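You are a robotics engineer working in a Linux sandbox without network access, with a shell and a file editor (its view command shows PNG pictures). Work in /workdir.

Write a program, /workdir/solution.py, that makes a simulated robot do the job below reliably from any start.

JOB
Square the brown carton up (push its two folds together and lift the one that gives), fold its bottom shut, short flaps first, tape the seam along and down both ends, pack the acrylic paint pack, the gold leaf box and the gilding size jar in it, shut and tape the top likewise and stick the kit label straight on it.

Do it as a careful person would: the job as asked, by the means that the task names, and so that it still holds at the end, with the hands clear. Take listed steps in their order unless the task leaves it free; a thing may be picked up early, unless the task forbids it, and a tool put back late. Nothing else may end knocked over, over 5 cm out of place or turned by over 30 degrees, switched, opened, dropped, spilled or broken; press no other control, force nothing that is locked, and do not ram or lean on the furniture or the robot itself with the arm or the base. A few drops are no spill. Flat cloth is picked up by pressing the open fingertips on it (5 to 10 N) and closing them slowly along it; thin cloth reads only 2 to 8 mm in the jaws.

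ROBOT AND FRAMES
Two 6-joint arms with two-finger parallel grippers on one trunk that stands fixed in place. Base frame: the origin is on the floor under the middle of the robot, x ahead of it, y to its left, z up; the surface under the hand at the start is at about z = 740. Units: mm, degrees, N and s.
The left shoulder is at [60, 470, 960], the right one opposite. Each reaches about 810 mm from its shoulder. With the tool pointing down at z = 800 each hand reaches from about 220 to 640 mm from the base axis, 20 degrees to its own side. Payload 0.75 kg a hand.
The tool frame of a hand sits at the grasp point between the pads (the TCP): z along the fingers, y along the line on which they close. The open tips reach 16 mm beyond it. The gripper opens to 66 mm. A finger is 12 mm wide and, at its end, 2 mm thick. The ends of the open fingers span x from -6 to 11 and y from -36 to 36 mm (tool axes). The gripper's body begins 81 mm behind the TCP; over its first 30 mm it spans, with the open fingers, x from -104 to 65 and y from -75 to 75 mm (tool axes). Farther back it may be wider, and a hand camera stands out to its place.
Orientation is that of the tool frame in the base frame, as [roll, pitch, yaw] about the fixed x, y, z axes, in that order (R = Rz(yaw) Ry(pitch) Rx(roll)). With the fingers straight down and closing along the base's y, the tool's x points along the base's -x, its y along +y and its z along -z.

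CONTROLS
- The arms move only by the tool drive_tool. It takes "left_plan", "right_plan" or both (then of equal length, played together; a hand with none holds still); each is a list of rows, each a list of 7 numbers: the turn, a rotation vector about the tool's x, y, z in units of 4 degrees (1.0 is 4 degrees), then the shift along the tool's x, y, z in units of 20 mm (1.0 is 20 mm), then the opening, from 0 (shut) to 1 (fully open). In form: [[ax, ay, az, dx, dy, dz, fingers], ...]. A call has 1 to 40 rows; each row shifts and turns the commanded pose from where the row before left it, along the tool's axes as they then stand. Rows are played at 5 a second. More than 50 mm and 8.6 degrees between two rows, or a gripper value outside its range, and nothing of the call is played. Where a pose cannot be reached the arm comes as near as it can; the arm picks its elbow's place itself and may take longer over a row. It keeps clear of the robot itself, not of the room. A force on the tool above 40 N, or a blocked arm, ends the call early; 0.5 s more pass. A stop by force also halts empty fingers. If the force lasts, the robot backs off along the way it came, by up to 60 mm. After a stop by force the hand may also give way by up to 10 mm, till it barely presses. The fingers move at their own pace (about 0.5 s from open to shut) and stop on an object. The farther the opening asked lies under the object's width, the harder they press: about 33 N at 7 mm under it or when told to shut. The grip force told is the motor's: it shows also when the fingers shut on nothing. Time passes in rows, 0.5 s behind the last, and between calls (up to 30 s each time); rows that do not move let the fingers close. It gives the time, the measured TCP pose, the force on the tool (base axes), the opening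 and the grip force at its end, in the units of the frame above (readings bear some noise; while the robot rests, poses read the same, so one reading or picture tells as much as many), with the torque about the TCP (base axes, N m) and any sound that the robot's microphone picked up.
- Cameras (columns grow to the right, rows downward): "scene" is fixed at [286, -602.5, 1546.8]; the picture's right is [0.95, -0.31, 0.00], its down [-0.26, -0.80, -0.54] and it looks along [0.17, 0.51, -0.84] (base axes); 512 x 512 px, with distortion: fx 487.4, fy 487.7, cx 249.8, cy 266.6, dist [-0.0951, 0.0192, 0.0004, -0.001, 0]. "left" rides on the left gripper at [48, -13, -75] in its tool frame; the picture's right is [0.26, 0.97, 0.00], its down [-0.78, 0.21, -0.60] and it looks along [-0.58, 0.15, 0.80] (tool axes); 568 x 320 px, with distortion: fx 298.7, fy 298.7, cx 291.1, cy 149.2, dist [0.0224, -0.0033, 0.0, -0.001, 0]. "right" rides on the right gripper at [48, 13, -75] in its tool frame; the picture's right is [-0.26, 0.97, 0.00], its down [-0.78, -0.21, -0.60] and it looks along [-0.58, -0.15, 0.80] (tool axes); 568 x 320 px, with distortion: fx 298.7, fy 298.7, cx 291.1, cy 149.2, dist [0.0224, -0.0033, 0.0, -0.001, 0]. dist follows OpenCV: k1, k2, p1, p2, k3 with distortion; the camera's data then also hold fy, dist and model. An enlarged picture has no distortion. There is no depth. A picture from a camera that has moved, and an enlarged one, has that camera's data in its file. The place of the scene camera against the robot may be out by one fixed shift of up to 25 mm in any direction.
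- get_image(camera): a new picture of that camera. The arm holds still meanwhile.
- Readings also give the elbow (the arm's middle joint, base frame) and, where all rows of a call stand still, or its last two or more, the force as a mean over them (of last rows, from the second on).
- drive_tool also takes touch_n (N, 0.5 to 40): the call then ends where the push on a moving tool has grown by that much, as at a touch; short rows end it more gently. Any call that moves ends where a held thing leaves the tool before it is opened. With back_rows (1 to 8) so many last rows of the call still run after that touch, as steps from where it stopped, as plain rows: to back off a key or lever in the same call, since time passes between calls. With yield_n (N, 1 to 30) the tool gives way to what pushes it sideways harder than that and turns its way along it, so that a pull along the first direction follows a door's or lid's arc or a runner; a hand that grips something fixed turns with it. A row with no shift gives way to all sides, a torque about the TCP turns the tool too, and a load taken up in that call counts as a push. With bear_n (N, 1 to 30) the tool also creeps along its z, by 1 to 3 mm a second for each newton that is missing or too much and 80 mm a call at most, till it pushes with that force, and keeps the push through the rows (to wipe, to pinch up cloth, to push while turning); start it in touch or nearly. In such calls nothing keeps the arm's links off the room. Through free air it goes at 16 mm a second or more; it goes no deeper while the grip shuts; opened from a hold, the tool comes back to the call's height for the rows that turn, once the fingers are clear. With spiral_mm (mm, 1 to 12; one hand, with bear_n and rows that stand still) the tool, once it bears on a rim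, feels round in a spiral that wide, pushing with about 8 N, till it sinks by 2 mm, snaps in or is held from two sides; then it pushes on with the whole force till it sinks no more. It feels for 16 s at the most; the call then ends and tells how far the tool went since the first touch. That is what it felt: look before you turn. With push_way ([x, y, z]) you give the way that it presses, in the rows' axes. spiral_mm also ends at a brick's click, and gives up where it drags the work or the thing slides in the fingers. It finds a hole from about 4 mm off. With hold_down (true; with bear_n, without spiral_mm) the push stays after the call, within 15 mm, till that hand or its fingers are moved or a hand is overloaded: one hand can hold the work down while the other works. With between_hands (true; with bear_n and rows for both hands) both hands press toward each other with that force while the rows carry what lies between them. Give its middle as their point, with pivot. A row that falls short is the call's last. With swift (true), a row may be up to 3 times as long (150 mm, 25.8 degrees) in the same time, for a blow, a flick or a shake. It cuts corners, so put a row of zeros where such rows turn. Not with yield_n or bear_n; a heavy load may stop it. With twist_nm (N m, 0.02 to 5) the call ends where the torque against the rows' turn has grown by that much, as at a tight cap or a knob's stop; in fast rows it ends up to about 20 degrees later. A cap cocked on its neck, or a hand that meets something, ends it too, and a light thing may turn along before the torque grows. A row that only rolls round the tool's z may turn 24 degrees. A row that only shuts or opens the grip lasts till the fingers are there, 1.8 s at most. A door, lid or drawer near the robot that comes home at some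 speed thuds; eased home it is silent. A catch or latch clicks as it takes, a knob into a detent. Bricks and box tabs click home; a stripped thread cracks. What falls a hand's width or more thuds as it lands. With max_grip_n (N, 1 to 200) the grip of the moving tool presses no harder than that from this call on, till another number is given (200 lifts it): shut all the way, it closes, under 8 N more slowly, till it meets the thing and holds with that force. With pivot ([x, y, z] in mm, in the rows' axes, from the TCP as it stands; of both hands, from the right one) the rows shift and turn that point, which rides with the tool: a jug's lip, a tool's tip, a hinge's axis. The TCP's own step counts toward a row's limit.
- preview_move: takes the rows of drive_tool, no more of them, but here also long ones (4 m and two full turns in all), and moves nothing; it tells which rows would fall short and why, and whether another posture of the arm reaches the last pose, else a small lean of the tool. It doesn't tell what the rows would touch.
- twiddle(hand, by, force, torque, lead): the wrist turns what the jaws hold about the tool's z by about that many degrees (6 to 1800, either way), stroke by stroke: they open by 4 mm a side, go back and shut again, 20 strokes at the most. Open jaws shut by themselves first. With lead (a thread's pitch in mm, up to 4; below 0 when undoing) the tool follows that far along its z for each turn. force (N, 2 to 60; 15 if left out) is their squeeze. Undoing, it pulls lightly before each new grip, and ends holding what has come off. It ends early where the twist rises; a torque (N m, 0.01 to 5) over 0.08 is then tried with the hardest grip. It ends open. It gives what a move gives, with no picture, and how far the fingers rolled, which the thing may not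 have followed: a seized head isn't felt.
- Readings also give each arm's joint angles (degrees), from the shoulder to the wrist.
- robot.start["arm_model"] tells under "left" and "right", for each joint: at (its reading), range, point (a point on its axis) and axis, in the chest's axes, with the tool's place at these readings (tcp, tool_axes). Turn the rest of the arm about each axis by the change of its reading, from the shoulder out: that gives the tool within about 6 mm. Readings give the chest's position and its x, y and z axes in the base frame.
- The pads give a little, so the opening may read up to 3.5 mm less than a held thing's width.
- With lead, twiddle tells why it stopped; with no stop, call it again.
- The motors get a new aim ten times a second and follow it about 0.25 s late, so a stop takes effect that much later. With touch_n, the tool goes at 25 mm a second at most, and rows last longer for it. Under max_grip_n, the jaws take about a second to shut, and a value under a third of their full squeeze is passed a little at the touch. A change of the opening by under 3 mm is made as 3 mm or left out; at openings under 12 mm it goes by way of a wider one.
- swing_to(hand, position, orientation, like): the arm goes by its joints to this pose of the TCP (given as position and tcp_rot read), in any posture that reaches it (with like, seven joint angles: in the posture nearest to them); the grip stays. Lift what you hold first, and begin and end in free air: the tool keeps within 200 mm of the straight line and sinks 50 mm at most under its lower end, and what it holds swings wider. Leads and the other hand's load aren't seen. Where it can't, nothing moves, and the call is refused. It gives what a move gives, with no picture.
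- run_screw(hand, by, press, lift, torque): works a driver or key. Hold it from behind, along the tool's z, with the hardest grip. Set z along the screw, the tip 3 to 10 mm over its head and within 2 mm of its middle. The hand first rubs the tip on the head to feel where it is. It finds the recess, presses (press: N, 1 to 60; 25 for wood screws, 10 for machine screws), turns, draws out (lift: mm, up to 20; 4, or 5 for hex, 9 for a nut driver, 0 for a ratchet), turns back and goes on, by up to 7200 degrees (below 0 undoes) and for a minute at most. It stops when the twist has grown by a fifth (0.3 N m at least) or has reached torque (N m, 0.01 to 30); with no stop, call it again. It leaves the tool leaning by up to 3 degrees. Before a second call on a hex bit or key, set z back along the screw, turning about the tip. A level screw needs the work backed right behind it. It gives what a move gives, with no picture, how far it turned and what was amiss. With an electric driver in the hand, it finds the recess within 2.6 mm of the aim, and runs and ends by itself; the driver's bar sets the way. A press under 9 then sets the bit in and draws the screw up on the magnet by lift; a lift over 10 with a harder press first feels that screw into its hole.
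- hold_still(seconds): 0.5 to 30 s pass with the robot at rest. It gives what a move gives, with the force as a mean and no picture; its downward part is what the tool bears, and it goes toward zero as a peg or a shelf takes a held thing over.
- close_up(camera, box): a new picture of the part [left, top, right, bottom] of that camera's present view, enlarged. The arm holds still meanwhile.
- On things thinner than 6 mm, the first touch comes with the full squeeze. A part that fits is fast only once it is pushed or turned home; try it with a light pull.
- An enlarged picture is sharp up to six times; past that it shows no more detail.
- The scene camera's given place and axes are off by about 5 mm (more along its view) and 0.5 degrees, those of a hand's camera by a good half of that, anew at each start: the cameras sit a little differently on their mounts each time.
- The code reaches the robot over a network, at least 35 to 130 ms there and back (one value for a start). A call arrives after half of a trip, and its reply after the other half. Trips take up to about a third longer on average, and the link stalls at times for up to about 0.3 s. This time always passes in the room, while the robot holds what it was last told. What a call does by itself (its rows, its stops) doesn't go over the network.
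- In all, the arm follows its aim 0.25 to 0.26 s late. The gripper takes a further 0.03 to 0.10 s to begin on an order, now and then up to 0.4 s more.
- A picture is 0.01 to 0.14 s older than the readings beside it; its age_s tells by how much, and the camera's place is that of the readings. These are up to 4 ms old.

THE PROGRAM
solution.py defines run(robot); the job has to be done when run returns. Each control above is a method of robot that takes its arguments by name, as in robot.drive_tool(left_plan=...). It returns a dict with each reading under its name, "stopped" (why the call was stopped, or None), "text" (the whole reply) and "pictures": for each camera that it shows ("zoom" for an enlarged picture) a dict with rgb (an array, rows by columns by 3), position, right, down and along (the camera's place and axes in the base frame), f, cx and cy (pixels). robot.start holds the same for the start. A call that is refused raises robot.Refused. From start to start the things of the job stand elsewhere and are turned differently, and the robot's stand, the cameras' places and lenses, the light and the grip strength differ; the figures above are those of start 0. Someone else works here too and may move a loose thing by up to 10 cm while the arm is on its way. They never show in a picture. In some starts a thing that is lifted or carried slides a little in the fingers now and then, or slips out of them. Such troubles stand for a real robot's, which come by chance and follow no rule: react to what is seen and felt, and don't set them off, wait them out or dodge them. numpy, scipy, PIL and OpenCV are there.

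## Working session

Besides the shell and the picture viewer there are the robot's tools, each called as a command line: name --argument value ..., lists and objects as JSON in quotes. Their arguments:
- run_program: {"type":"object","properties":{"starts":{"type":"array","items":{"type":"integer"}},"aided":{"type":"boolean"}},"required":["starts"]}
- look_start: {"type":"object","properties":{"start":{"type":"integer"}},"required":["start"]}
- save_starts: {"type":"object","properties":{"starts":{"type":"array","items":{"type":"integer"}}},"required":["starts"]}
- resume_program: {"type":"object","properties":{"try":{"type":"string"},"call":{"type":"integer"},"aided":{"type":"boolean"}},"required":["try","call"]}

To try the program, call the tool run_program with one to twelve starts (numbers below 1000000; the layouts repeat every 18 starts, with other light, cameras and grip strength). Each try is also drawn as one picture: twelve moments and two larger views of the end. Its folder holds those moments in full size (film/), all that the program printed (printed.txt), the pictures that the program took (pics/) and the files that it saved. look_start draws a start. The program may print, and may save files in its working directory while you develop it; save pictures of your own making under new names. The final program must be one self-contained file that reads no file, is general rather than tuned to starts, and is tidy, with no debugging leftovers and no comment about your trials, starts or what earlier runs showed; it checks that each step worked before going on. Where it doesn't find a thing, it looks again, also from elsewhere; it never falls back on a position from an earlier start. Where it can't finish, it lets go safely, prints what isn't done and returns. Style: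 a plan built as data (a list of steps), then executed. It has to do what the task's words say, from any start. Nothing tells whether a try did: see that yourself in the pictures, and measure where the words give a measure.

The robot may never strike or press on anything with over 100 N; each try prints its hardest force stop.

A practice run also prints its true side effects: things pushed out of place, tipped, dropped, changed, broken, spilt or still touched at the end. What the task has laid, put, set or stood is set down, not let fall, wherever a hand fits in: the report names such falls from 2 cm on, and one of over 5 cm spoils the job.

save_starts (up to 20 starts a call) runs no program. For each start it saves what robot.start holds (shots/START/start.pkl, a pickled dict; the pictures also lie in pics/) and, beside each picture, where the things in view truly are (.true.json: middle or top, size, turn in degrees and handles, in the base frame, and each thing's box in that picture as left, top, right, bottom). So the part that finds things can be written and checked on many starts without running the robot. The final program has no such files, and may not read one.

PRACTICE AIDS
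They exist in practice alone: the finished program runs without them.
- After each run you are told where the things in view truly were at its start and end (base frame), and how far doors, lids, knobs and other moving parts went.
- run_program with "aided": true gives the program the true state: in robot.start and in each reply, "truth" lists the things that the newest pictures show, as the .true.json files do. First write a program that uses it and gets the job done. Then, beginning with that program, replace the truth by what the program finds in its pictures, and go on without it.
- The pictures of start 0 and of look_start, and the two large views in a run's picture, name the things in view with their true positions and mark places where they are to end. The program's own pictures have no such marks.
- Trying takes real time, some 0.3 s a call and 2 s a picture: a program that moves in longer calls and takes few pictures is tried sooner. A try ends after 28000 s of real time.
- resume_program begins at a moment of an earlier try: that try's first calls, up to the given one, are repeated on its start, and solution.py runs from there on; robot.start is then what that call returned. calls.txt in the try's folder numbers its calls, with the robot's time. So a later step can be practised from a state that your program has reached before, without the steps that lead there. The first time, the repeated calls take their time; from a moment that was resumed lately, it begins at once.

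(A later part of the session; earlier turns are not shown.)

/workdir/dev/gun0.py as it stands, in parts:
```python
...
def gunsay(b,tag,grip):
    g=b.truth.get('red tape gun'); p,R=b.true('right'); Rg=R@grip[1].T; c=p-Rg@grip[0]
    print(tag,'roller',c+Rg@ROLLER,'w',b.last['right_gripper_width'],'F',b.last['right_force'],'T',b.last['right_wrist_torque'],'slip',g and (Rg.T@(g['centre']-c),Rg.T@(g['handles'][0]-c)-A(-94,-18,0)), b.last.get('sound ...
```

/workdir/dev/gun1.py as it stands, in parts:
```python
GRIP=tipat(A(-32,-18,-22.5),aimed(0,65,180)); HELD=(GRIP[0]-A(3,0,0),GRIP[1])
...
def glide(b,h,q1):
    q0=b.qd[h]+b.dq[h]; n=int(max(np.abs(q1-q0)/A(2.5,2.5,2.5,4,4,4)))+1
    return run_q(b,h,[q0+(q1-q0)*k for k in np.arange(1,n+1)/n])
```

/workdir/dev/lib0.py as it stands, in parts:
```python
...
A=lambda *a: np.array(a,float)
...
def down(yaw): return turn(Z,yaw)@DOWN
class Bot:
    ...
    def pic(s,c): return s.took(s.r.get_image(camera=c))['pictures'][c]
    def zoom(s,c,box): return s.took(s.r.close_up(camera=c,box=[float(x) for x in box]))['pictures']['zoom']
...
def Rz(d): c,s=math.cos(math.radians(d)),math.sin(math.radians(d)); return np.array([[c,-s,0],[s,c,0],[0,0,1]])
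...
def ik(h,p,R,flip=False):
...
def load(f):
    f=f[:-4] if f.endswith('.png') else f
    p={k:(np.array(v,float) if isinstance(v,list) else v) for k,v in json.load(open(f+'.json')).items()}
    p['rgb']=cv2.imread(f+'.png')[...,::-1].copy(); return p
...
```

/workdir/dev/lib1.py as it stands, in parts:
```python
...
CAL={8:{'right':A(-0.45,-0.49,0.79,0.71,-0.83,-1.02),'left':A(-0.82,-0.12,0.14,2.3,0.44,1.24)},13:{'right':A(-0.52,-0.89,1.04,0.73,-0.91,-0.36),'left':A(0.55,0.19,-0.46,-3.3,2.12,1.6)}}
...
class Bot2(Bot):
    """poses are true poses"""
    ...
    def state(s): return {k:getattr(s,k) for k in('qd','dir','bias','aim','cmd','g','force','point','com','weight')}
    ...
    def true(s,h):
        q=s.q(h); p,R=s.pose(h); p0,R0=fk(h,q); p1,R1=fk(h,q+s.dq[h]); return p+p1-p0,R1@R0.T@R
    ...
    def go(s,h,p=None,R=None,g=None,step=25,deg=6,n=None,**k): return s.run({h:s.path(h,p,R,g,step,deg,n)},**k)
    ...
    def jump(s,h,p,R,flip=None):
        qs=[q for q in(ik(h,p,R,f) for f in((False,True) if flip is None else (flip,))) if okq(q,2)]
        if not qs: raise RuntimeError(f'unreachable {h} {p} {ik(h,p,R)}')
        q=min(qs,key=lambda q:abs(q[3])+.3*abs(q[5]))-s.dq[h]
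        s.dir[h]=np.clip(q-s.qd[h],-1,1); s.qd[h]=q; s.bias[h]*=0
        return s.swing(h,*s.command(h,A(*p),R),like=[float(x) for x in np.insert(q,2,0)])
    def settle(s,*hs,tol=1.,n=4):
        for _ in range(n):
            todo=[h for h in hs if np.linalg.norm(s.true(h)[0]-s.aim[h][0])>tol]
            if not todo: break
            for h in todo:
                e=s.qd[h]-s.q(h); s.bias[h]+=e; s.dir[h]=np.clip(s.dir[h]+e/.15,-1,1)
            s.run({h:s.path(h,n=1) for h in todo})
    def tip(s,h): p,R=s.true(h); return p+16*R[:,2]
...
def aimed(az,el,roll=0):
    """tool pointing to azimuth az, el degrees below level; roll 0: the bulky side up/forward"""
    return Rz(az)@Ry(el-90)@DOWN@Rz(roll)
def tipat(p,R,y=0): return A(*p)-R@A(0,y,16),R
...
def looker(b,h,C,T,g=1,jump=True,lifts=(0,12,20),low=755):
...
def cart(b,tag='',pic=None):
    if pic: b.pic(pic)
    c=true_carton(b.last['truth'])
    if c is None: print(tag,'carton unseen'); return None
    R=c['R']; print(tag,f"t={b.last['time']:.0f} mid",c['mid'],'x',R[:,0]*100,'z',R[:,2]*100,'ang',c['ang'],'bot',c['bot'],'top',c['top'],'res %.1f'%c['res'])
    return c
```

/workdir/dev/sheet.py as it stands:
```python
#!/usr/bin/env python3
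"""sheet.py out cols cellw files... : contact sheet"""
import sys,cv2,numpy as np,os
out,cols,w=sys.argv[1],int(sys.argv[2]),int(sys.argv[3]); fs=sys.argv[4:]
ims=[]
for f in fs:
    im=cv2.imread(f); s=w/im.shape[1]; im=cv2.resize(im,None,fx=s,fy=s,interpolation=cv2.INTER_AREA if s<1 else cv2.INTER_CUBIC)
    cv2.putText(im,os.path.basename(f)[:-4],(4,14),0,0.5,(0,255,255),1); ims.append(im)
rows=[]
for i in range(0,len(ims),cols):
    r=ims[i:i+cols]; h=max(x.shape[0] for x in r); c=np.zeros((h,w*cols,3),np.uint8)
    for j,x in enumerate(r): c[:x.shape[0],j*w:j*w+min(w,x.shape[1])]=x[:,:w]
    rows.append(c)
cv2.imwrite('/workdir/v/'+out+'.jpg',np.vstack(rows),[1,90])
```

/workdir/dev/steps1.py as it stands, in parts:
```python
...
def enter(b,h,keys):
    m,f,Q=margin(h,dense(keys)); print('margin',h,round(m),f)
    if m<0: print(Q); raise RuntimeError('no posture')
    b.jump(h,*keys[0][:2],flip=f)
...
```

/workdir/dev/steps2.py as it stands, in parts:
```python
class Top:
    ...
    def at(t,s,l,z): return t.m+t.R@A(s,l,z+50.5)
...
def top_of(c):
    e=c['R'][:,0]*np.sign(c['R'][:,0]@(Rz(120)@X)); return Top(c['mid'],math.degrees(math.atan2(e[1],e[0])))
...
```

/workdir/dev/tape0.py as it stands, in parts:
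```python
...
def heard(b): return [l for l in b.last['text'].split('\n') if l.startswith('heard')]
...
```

View /workdir/v/a.jpg

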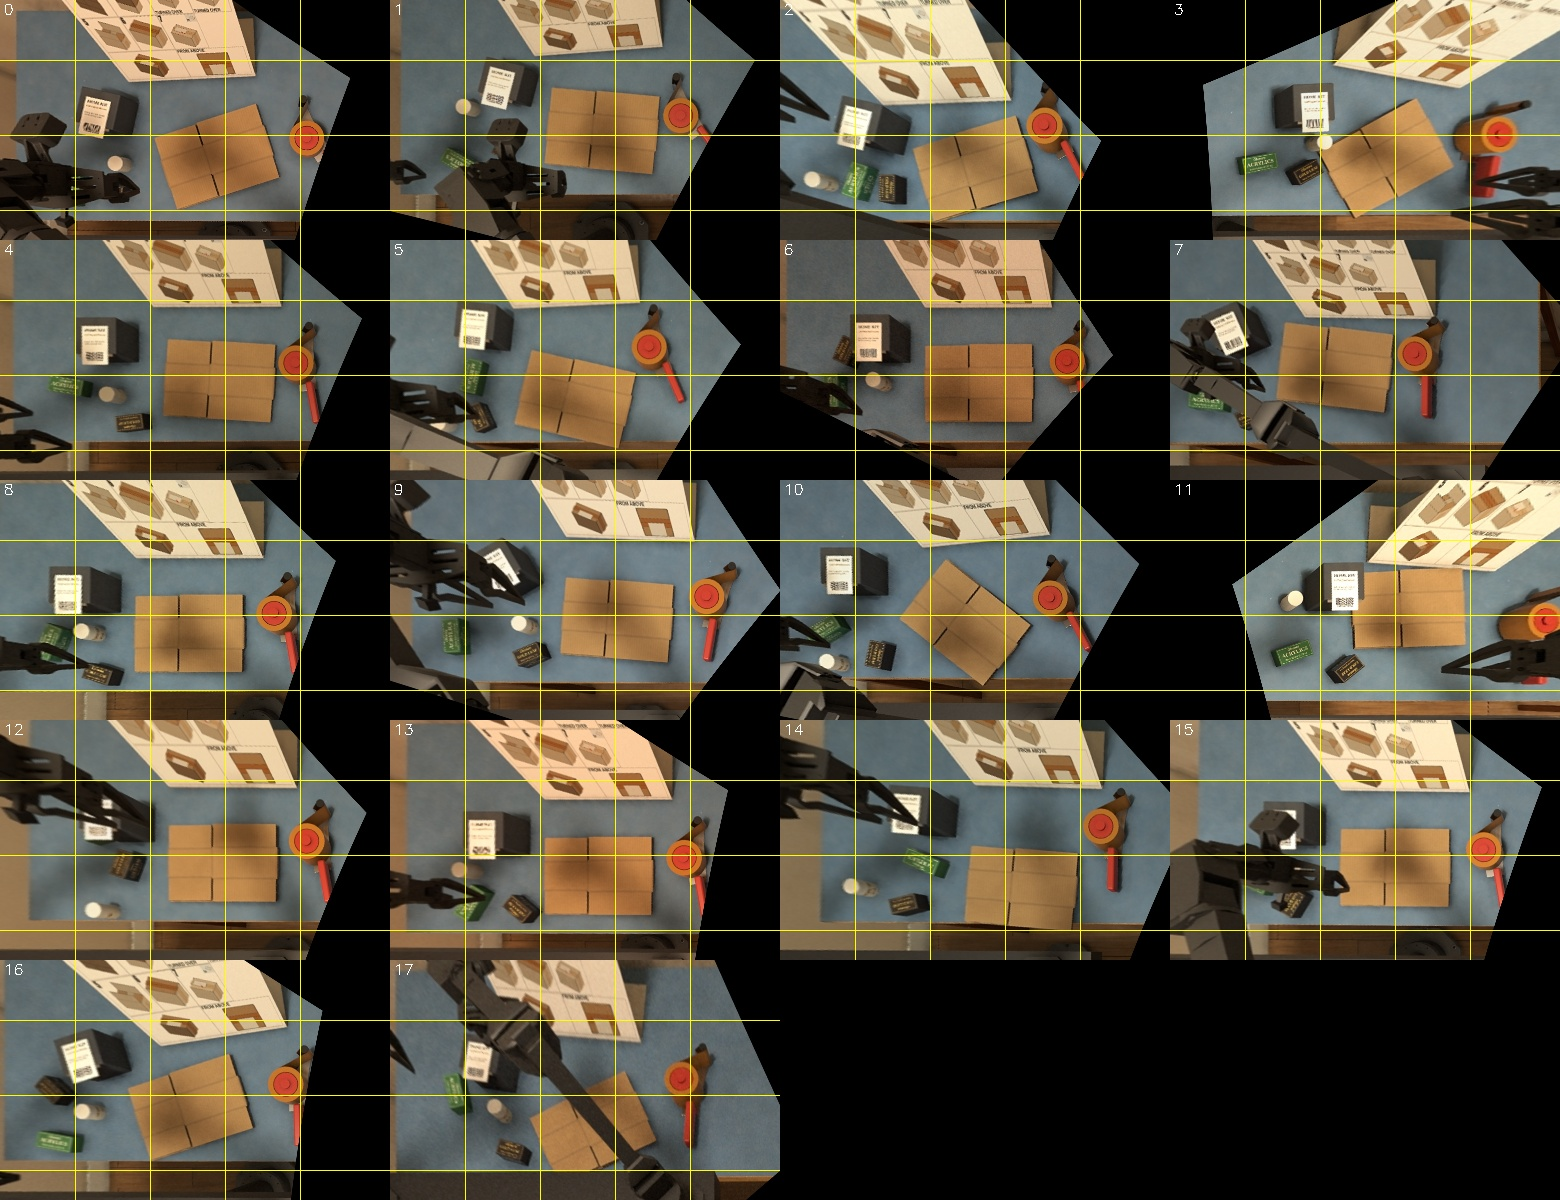

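```bash
cd /workdir; cat > dev/e17.py <<'E'
def run(robot):
    b=Bot2(robot,CAL[13],pickle.load(open('/workdir/dev/s044.pkl','rb'))); h='right'
    T=top_of(cart(b,'stood','scene'))
    b.force['left']*=0; b.force[h]=np.zeros(3); p,R=b.true('left'); b.go('left',*b.aim['left'],n=2); b.go('left',p+60*Z,R); b.jump('left',A(330,420,1020),down(40))
    q=b.qd[h]+b.dq[h]; print(q)
    p,R=b.aim[h]; b.go(h,p+150*Z,R); print(b.qd[h])
    Rg=Rz(10); p,R=A(424,-516,769)+Rg@GRIP[0],Rg@GRIP[1]; q1=ik(h,p+200*Z,R); print(q1)
    q=A(-10,0,93,0,87,b.qd[h][5]); glide(b,h,q); q[5]=q1[5]; glide(b,h,q); glide(b,h,q1); gunsay(b,'over',GRIP)
    b.go(h,p+20*Z,R); b.settle(h); gunsay(b,'low',GRIP); print(b.truth['red tape gun'])
    b.go(h,p+3*Z,R,step=5); print(b.truth['red tape gun']); b.weight[h]=0; b.go(h,p,R,n=3); print(b.truth['red tape gun']); b.go(h,g=.55,n=3); print(b.truth['red tape gun'])
    b.go(h,p-110*R[:,2],R); print(b.truth['red tape gun'])
    C=T.at(260,0,60); looker(b,'left',C,T.at(108,0,-30)); b.pic('left'); b.pic('scene')
    pickle.dump(b.state(),open('state.pkl','wb'))
E
dev/mk.sh lib0.py vis0.py lib1.py gun0.py col0.py steps0.py steps1.py steps2.py gun1.py tape0.py e17.py
```

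```text
(no output)
```

resume_program --try "044_start13" --call 244 --aided true

```text
start 13: the program ran to its end; ended at 510 s after 21 calls; force stops 0; side effects: none; picture: runs/046_start13/film.png
truly, at the start (base frame, mm): brown carton middle [410.0, -125.0, 742.0], turned -90.0 degrees; acrylic paint pack middle [320.0, 199.0, 754.0], turned 149.0 degrees; brown carton inside top [365.0, -125.0, 818.0], turned -90.0 degrees; gold leaf box middle [301.0, 39.0, 756.0], turned 50.0 degrees; gilding size jar middle [423.0, 211.0, 760.0], turned 166.0 degrees; kit label middle [505.0, 90.0, 815.0], turned -90.0 degrees; brown carton left bottom flap middle [325.0, -95.0, 748.0], turned to 0.0 degrees (shut 90.0, open 0.0); brown carton front bottom flap middle [321.0, -125.0, 742.0], turned to 0.0 degrees (shut 90.0, open 0.0); brown carton left wall middle [410.0, -95.0, 748.0], turned to 2.0 degrees (shut 90.0, open 0.0); brown carton back bottom flap middle [321.0, -275.0, 751.0], turned to 0.0 degrees (shut 90.0, open 0.0); brown carton back wall middle [410.0, -275.0, 751.0], turned to 178.0 degrees (shut 90.0, open 0.0); brown carton right bottom flap middle [325.0, -305.0, 744.0], turned to -0.0 degrees (shut 90.0, open 0.0); brown carton left top flap middle [495.0, -95.0, 748.0], turned to 0.0 degrees (shut 90.0, open 0.0); label feeder middle [531.0, 90.0, 777.0], turned -90.0 degrees; brown carton front top flap middle [499.0, -125.0, 742.0], turned to 0.0 degrees (shut 90.0, open 0.0); brown carton right wall middle [410.0, -305.0, 744.0], turned to 2.0 degrees (shut 90.0, open 0.0)
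truly, at the end (base frame, mm): brown carton middle [323.0, -190.0, 866.0], turned -39.0 degrees; acrylic paint pack middle [320.0, 199.0, 754.0], turned 149.0 degrees; brown carton inside top [371.0, -131.0, 911.0], turned -39.0 degrees; gold leaf box middle [333.0, 363.0, 756.0], turned 89.0 degrees; gilding size jar middle [423.0, 211.0, 760.0], turned 166.0 degrees; kit label middle [505.0, 90.0, 815.0], turned -90.0 degrees; brown carton left wall middle [291.0, -65.0, 866.0], turned to 87.6 degrees (shut 90.0, open 0.0); brown carton left bottom flap middle [319.0, -90.0, 913.0], turned to 90.0 degrees (shut 90.0, open 0.0); red tape gun middle [423.0, -515.0, 769.0], turned 10.0 degrees; brown carton left top flap middle [291.0, -65.0, 782.0], turned to 1.1 degrees (shut 90.0, open 0.0); brown carton back bottom flap middle [400.0, -105.0, 917.0], turned to 90.3 degrees (shut 90.0, open 0.0); brown carton back wall middle [424.0, -75.0, 866.0], turned to 92.4 degrees (shut 90.0, open 0.0); brown carton front bottom flap middle [347.0, -161.0, 917.0], turned to 90.2 degrees (shut 90.0, open 0.0); brown carton back top flap middle [424.0, -76.0, 778.0], turned to 1.4 degrees (shut 90.0, open 0.0); brown carton right bottom flap middle [428.0, -175.0, 913.0], turned to 90.0 degrees (shut 90.0, open 0.0); brown carton front top flap middle [323.0, -190.0, 778.0], turned to 1.2 degrees (shut 90.0, open 0.0)
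truly, parts that move: brown carton left bottom flap turns from 90 (shut) to 0 (open) degrees: 0 at the start, 0 to 90 on the way, 90 at the end; brown carton front bottom flap turns from 90 (shut) to 0 (open) degrees: 0 at the start, 0 to 90.3 on the way, 90.2 at the end; brown carton left wall turns from 90 (shut) to 0 (open) degrees: 2 at the start, 2 to 87.6 on the way, 87.6 at the end; brown carton back bottom flap turns from 90 (shut) to 0 (open) degrees: 0 at the start, 0 to 90.3 on the way, 90.3 at the end; brown carton back wall turns from 90 (shut) to 0 (open) degrees: 178 at the start, 92.4 to 178 on the way, 92.4 at the end; brown carton right bottom flap turns from 90 (shut) to 0 (open) degrees: -0 at the start, -0 to 90 on the way, 90 at the end; brown carton left top flap turns from 90 (shut) to 0 (open) degrees: 0 at the start, 0 to 1.1 on the way, 1.1 at the end; brown carton front top flap turns from 90 (shut) to 0 (open) degrees: 0 at the start, -2.8 to 1.2 on the way, 1.2 at the end
stood t=469 mid [ 381.  -119.2  865.6] x [ 74.9 -66.3   0.1] z [  0.    0.2 100. ] ang 87.6 bot [90.2 90.  90.3 90. ] top [0.6 0.  nan nan] res 1.4
[ 86.2  12.6 104.2 -83.7  42.2  83.7]
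[ 86.7   7.   82.4 -59.5  52.2  48.4]
[-19.1 -13.7 128.   17.   44.8 141. ]
over roller [ 571.7 -537.5  973.1] w 21.8 F [8.2, -2.2, -4.1] T [-0.05, 0.37, 0.05] slip (array([ 0.8, -1.2,  0.8]), array([ 1.3,  0.5, -0.3])) 
low roller [ 568.6 -538.3  787.1] w 21.8 F [-0.9, 0.6, -1.9] T [-0.26, 0.22, -0.01] slip (array([ 0.9, -0.6,  0.3]), array([ 0.5,  0.5, -0.4])) 
{'name': 'red tape gun', 'centre': [422.0, -514.0, 788.0], 'size': [307.0, 125.0, 58.0], 'yaw': 9.0, 'tilt': 1, 'foot_top_z': [758.0, 818.0], 'handles': [[332.0, -547.0, 788.0]]}
{'name': 'red tape gun', 'centre': [421.0, -515.0, 770.0], 'size': [307.0, 125.0, 58.0], 'yaw': 9.0, 'tilt': 0, 'foot_top_z': [741.0, 799.0], 'handles': [[331.0, -547.0, 770.0]]}
{'name': 'red tape gun', 'centre': [422.0, -515.0, 769.0], 'size': [307.0, 125.0, 58.0], 'yaw': 10.0, 'tilt': 0, 'foot_top_z': [740.0, 798.0], 'handles': [[333.0, -548.0, 769.0]]}
{'name': 'red tape gun', 'centre': [423.0, -515.0, 769.0], 'size': [307.0, 125.0, 58.0], 'yaw': 10.0, 'tilt': 0, 'foot_top_z': [740.0, 798.0], 'handles': [[333.0, -548.0, 769.0]]}
{'name': 'red tape gun', 'centre': [423.0, -515.0, 769.0], 'size': [307.0, 125.0, 58.0], 'yaw': 10.0, 'tilt': 0, 'foot_top_z': [740.0, 798.0], 'handles': [[333.0, -548.0, 769.0]]}
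```

```bash
cd /workdir; cp runs/046*/state.pkl dev/s046.pkl; tail -2 runs/046*/calls.txt; python dev/sheet.py a 2 600 $(ls runs/046*/pics/*.png | tail -2)
```

```text
264 509.5 s get_image
265 509.6 s get_image
```

View /workdir/v/a.jpg

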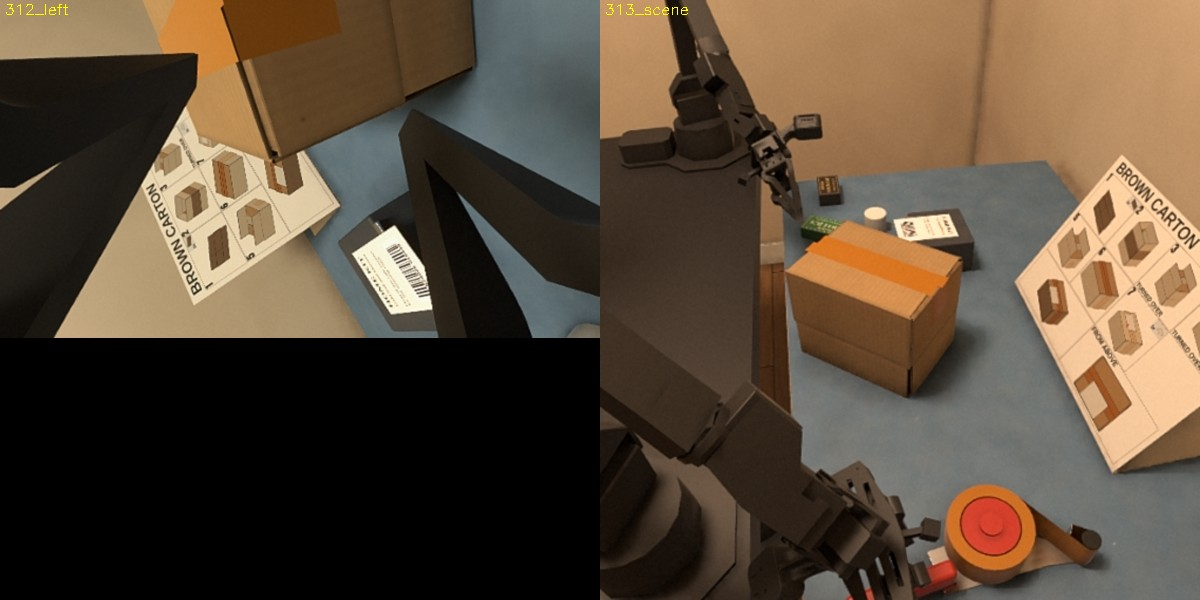

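```bash
cd /workdir; cat > dev/e18.py <<'E'
def lab(b,tag):
    t=b.truth['kit label']; print(tag,{k:v for k,v in t.items() if k not in('name','box')},'tip',b.tip('left'),'w',b.last['left_gripper_width'],b.last['left_force'],heard(b))
def run(robot):
    b=Bot2(robot,CAL[13],pickle.load(open('/workdir/dev/s046.pkl','rb'))); h='left'
    p,R=b.aim[h]; b.go(h,p+A(0,100,80),R)
    R=aimed(0,22,90); 
    if R[1,0]>0: R=aimed(0,22,-90)
    P=A(448+16,90,815); K=[tipat(P+A(-60,0,120),R),tipat(P+A(-40,0,8),R),tipat(P,R),tipat(P+A(-20,0,150),R)]
    enter(b,h,K); b.go(h,*K[1],.4); b.settle(h); b.zoom('scene',[220,150,330,260]); b.go(h,*K[2],step=8); b.settle(h,n=1); lab(b,'at'); b.pic(h)
    b.go(h,g=0,n=6,max_grip_n=200); lab(b,'shut'); b.zoom('scene',[220,150,330,260])
    for d in(A(-3,0,5),A(-8,0,15),A(-15,0,30),A(-20,0,60)):
        b.go(h,*tipat(P+d,R),step=5); lab(b,d)
        if d[2]>10: b.zoom('scene',[210,130,330,250])
    b.pic(h); lab(b,'end')
    pickle.dump(b.state(),open('state.pkl','wb'))
E
dev/mk.sh lib0.py vis0.py lib1.py gun0.py col0.py steps0.py steps1.py steps2.py gun1.py tape0.py e18.py
```

```text
(no output)
```

resume_program --try "046_start13" --call 265 --aided true

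```text
start 13: the program crashed; ended at 510 s after 0 calls; force stops 0; side effects: none; picture: runs/047_start13/film.png
truly, at the start (base frame, mm): brown carton middle [410.0, -125.0, 742.0], turned -90.0 degrees; acrylic paint pack middle [320.0, 199.0, 754.0], turned 149.0 degrees; brown carton inside top [365.0, -125.0, 818.0], turned -90.0 degrees; gold leaf box middle [301.0, 39.0, 756.0], turned 50.0 degrees; gilding size jar middle [423.0, 211.0, 760.0], turned 166.0 degrees; kit label middle [505.0, 90.0, 815.0], turned -90.0 degrees; brown carton left bottom flap middle [325.0, -95.0, 748.0], turned to 0.0 degrees (shut 90.0, open 0.0); brown carton front bottom flap middle [321.0, -125.0, 742.0], turned to 0.0 degrees (shut 90.0, open 0.0); brown carton left wall middle [410.0, -95.0, 748.0], turned to 2.0 degrees (shut 90.0, open 0.0); brown carton back bottom flap middle [321.0, -275.0, 751.0], turned to 0.0 degrees (shut 90.0, open 0.0); brown carton back wall middle [410.0, -275.0, 751.0], turned to 178.0 degrees (shut 90.0, open 0.0); brown carton right bottom flap middle [325.0, -305.0, 744.0], turned to -0.0 degrees (shut 90.0, open 0.0); brown carton left top flap middle [495.0, -95.0, 748.0], turned to 0.0 degrees (shut 90.0, open 0.0); label feeder middle [531.0, 90.0, 777.0], turned -90.0 degrees; brown carton front top flap middle [499.0, -125.0, 742.0], turned to 0.0 degrees (shut 90.0, open 0.0); brown carton right wall middle [410.0, -305.0, 744.0], turned to 2.0 degrees (shut 90.0, open 0.0)
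truly, at the end (base frame, mm): brown carton middle [323.0, -190.0, 866.0], turned -39.0 degrees; acrylic paint pack middle [320.0, 199.0, 754.0], turned 149.0 degrees; brown carton inside top [371.0, -131.0, 911.0], turned -39.0 degrees; gold leaf box middle [333.0, 363.0, 756.0], turned 89.0 degrees; gilding size jar middle [423.0, 211.0, 760.0], turned 166.0 degrees; kit label middle [505.0, 90.0, 815.0], turned -90.0 degrees; red tape gun middle [423.0, -515.0, 769.0], turned 10.0 degrees; brown carton back bottom flap middle [400.0, -105.0, 917.0], turned to 90.3 degrees (shut 90.0, open 0.0); brown carton back wall middle [424.0, -75.0, 866.0], turned to 92.4 degrees (shut 90.0, open 0.0); brown carton front bottom flap middle [347.0, -161.0, 917.0], turned to 90.2 degrees (shut 90.0, open 0.0); brown carton back top flap middle [424.0, -76.0, 778.0], turned to 1.4 degrees (shut 90.0, open 0.0); brown carton right bottom flap middle [428.0, -175.0, 913.0], turned to 90.0 degrees (shut 90.0, open 0.0); brown carton front top flap middle [323.0, -190.0, 778.0], turned to 1.2 degrees (shut 90.0, open 0.0); brown carton right wall middle [456.0, -200.0, 866.0], turned to 87.6 degrees (shut 90.0, open 0.0); label feeder middle [531.0, 90.0, 777.0], turned -90.0 degrees; brown carton right top flap middle [456.0, -200.0, 782.0], turned to 0.0 degrees (shut 90.0, open 0.0)
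truly, parts that move: brown carton left bottom flap turns from 90 (shut) to 0 (open) degrees: 0 at the start, 0 to 0 on the way, 0 at the end; brown carton front bottom flap turns from 90 (shut) to 0 (open) degrees: 0 at the start, 0 to 90.2 on the way, 90.2 at the end; brown carton left wall turns from 90 (shut) to 0 (open) degrees: 2 at the start, 2 to 2 on the way, 2 at the end; brown carton back bottom flap turns from 90 (shut) to 0 (open) degrees: 0 at the start, 0 to 90.3 on the way, 90.3 at the end; brown carton back wall turns from 90 (shut) to 0 (open) degrees: 178 at the start, 92.4 to 178 on the way, 92.4 at the end; brown carton right bottom flap turns from 90 (shut) to 0 (open) degrees: -0 at the start, -0 to 90 on the way, 90 at the end; brown carton left top flap turns from 90 (shut) to 0 (open) degrees: 0 at the start, 0 to 0 on the way, 0 at the end; brown carton front top flap turns from 90 (shut) to 0 (open) degrees: 0 at the start, 0 to 1.2 on the way, 1.2 at the end
Traceback (most recent call last):
  File "solution.py", line 625, in run
    p,R=b.aim[h]; b.go(h,p+A(0,100,80),R)
                  ~~~~^^^^^^^^^^^^^^^^^^^
  File "solution.py", line 250, in go
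    def go(s,h,p=None,R=None,g=None,step=25,deg=6,n=None,**k): return s.run({h:s.path(h,p,R,g,step,deg,n)},**k)
                                                                      ~~~~~^^^^^^^^^^^^^^^^^^^^^^^^^^^^^^^^^^^^
  File "solution.py", line 244, in run
    r=s.play({h:[(*s.command(h,p,R),g) for p,R,g in v] for h,v in paths.items()},**k)
                   ~~~~~~~~~^^^^^^^
  File "solution.py", line 237, in command
    def command(s,h,p,R): return s.command_q(h,s.solve(h,p,R)+s.dq[h])
                                               ~~~~~~~^^^^^^^
  File "solution.py", line 235, in solve
    if not okq(q): raise RuntimeError(f'unreachable {h} {p} {R[:,2]} {q}')
                   ^^^^^^^^^^^^^^^^^^^^^^^^^^^^^^^^^^^^^^^^^^^^^^^^^^^^^^^
RuntimeError: unreachable left [ 261.1  120.8 1017.7] [ 0.4 -0.7 -0.6] [  59.4  -17.   133.9  191.    -6.8 -121.3]
```

```bash
cd /workdir; cp runs/047*/state.pkl dev/s047.pkl; tail -1 runs/047*/calls.txt; python dev/sheet.py a 4 400 $(ls runs/047*/pics/*.png | tail -7)
```

```text
265 509.6 s get_imagecp: cannot stat 'runs/047*/state.pkl': No such file or directory
```

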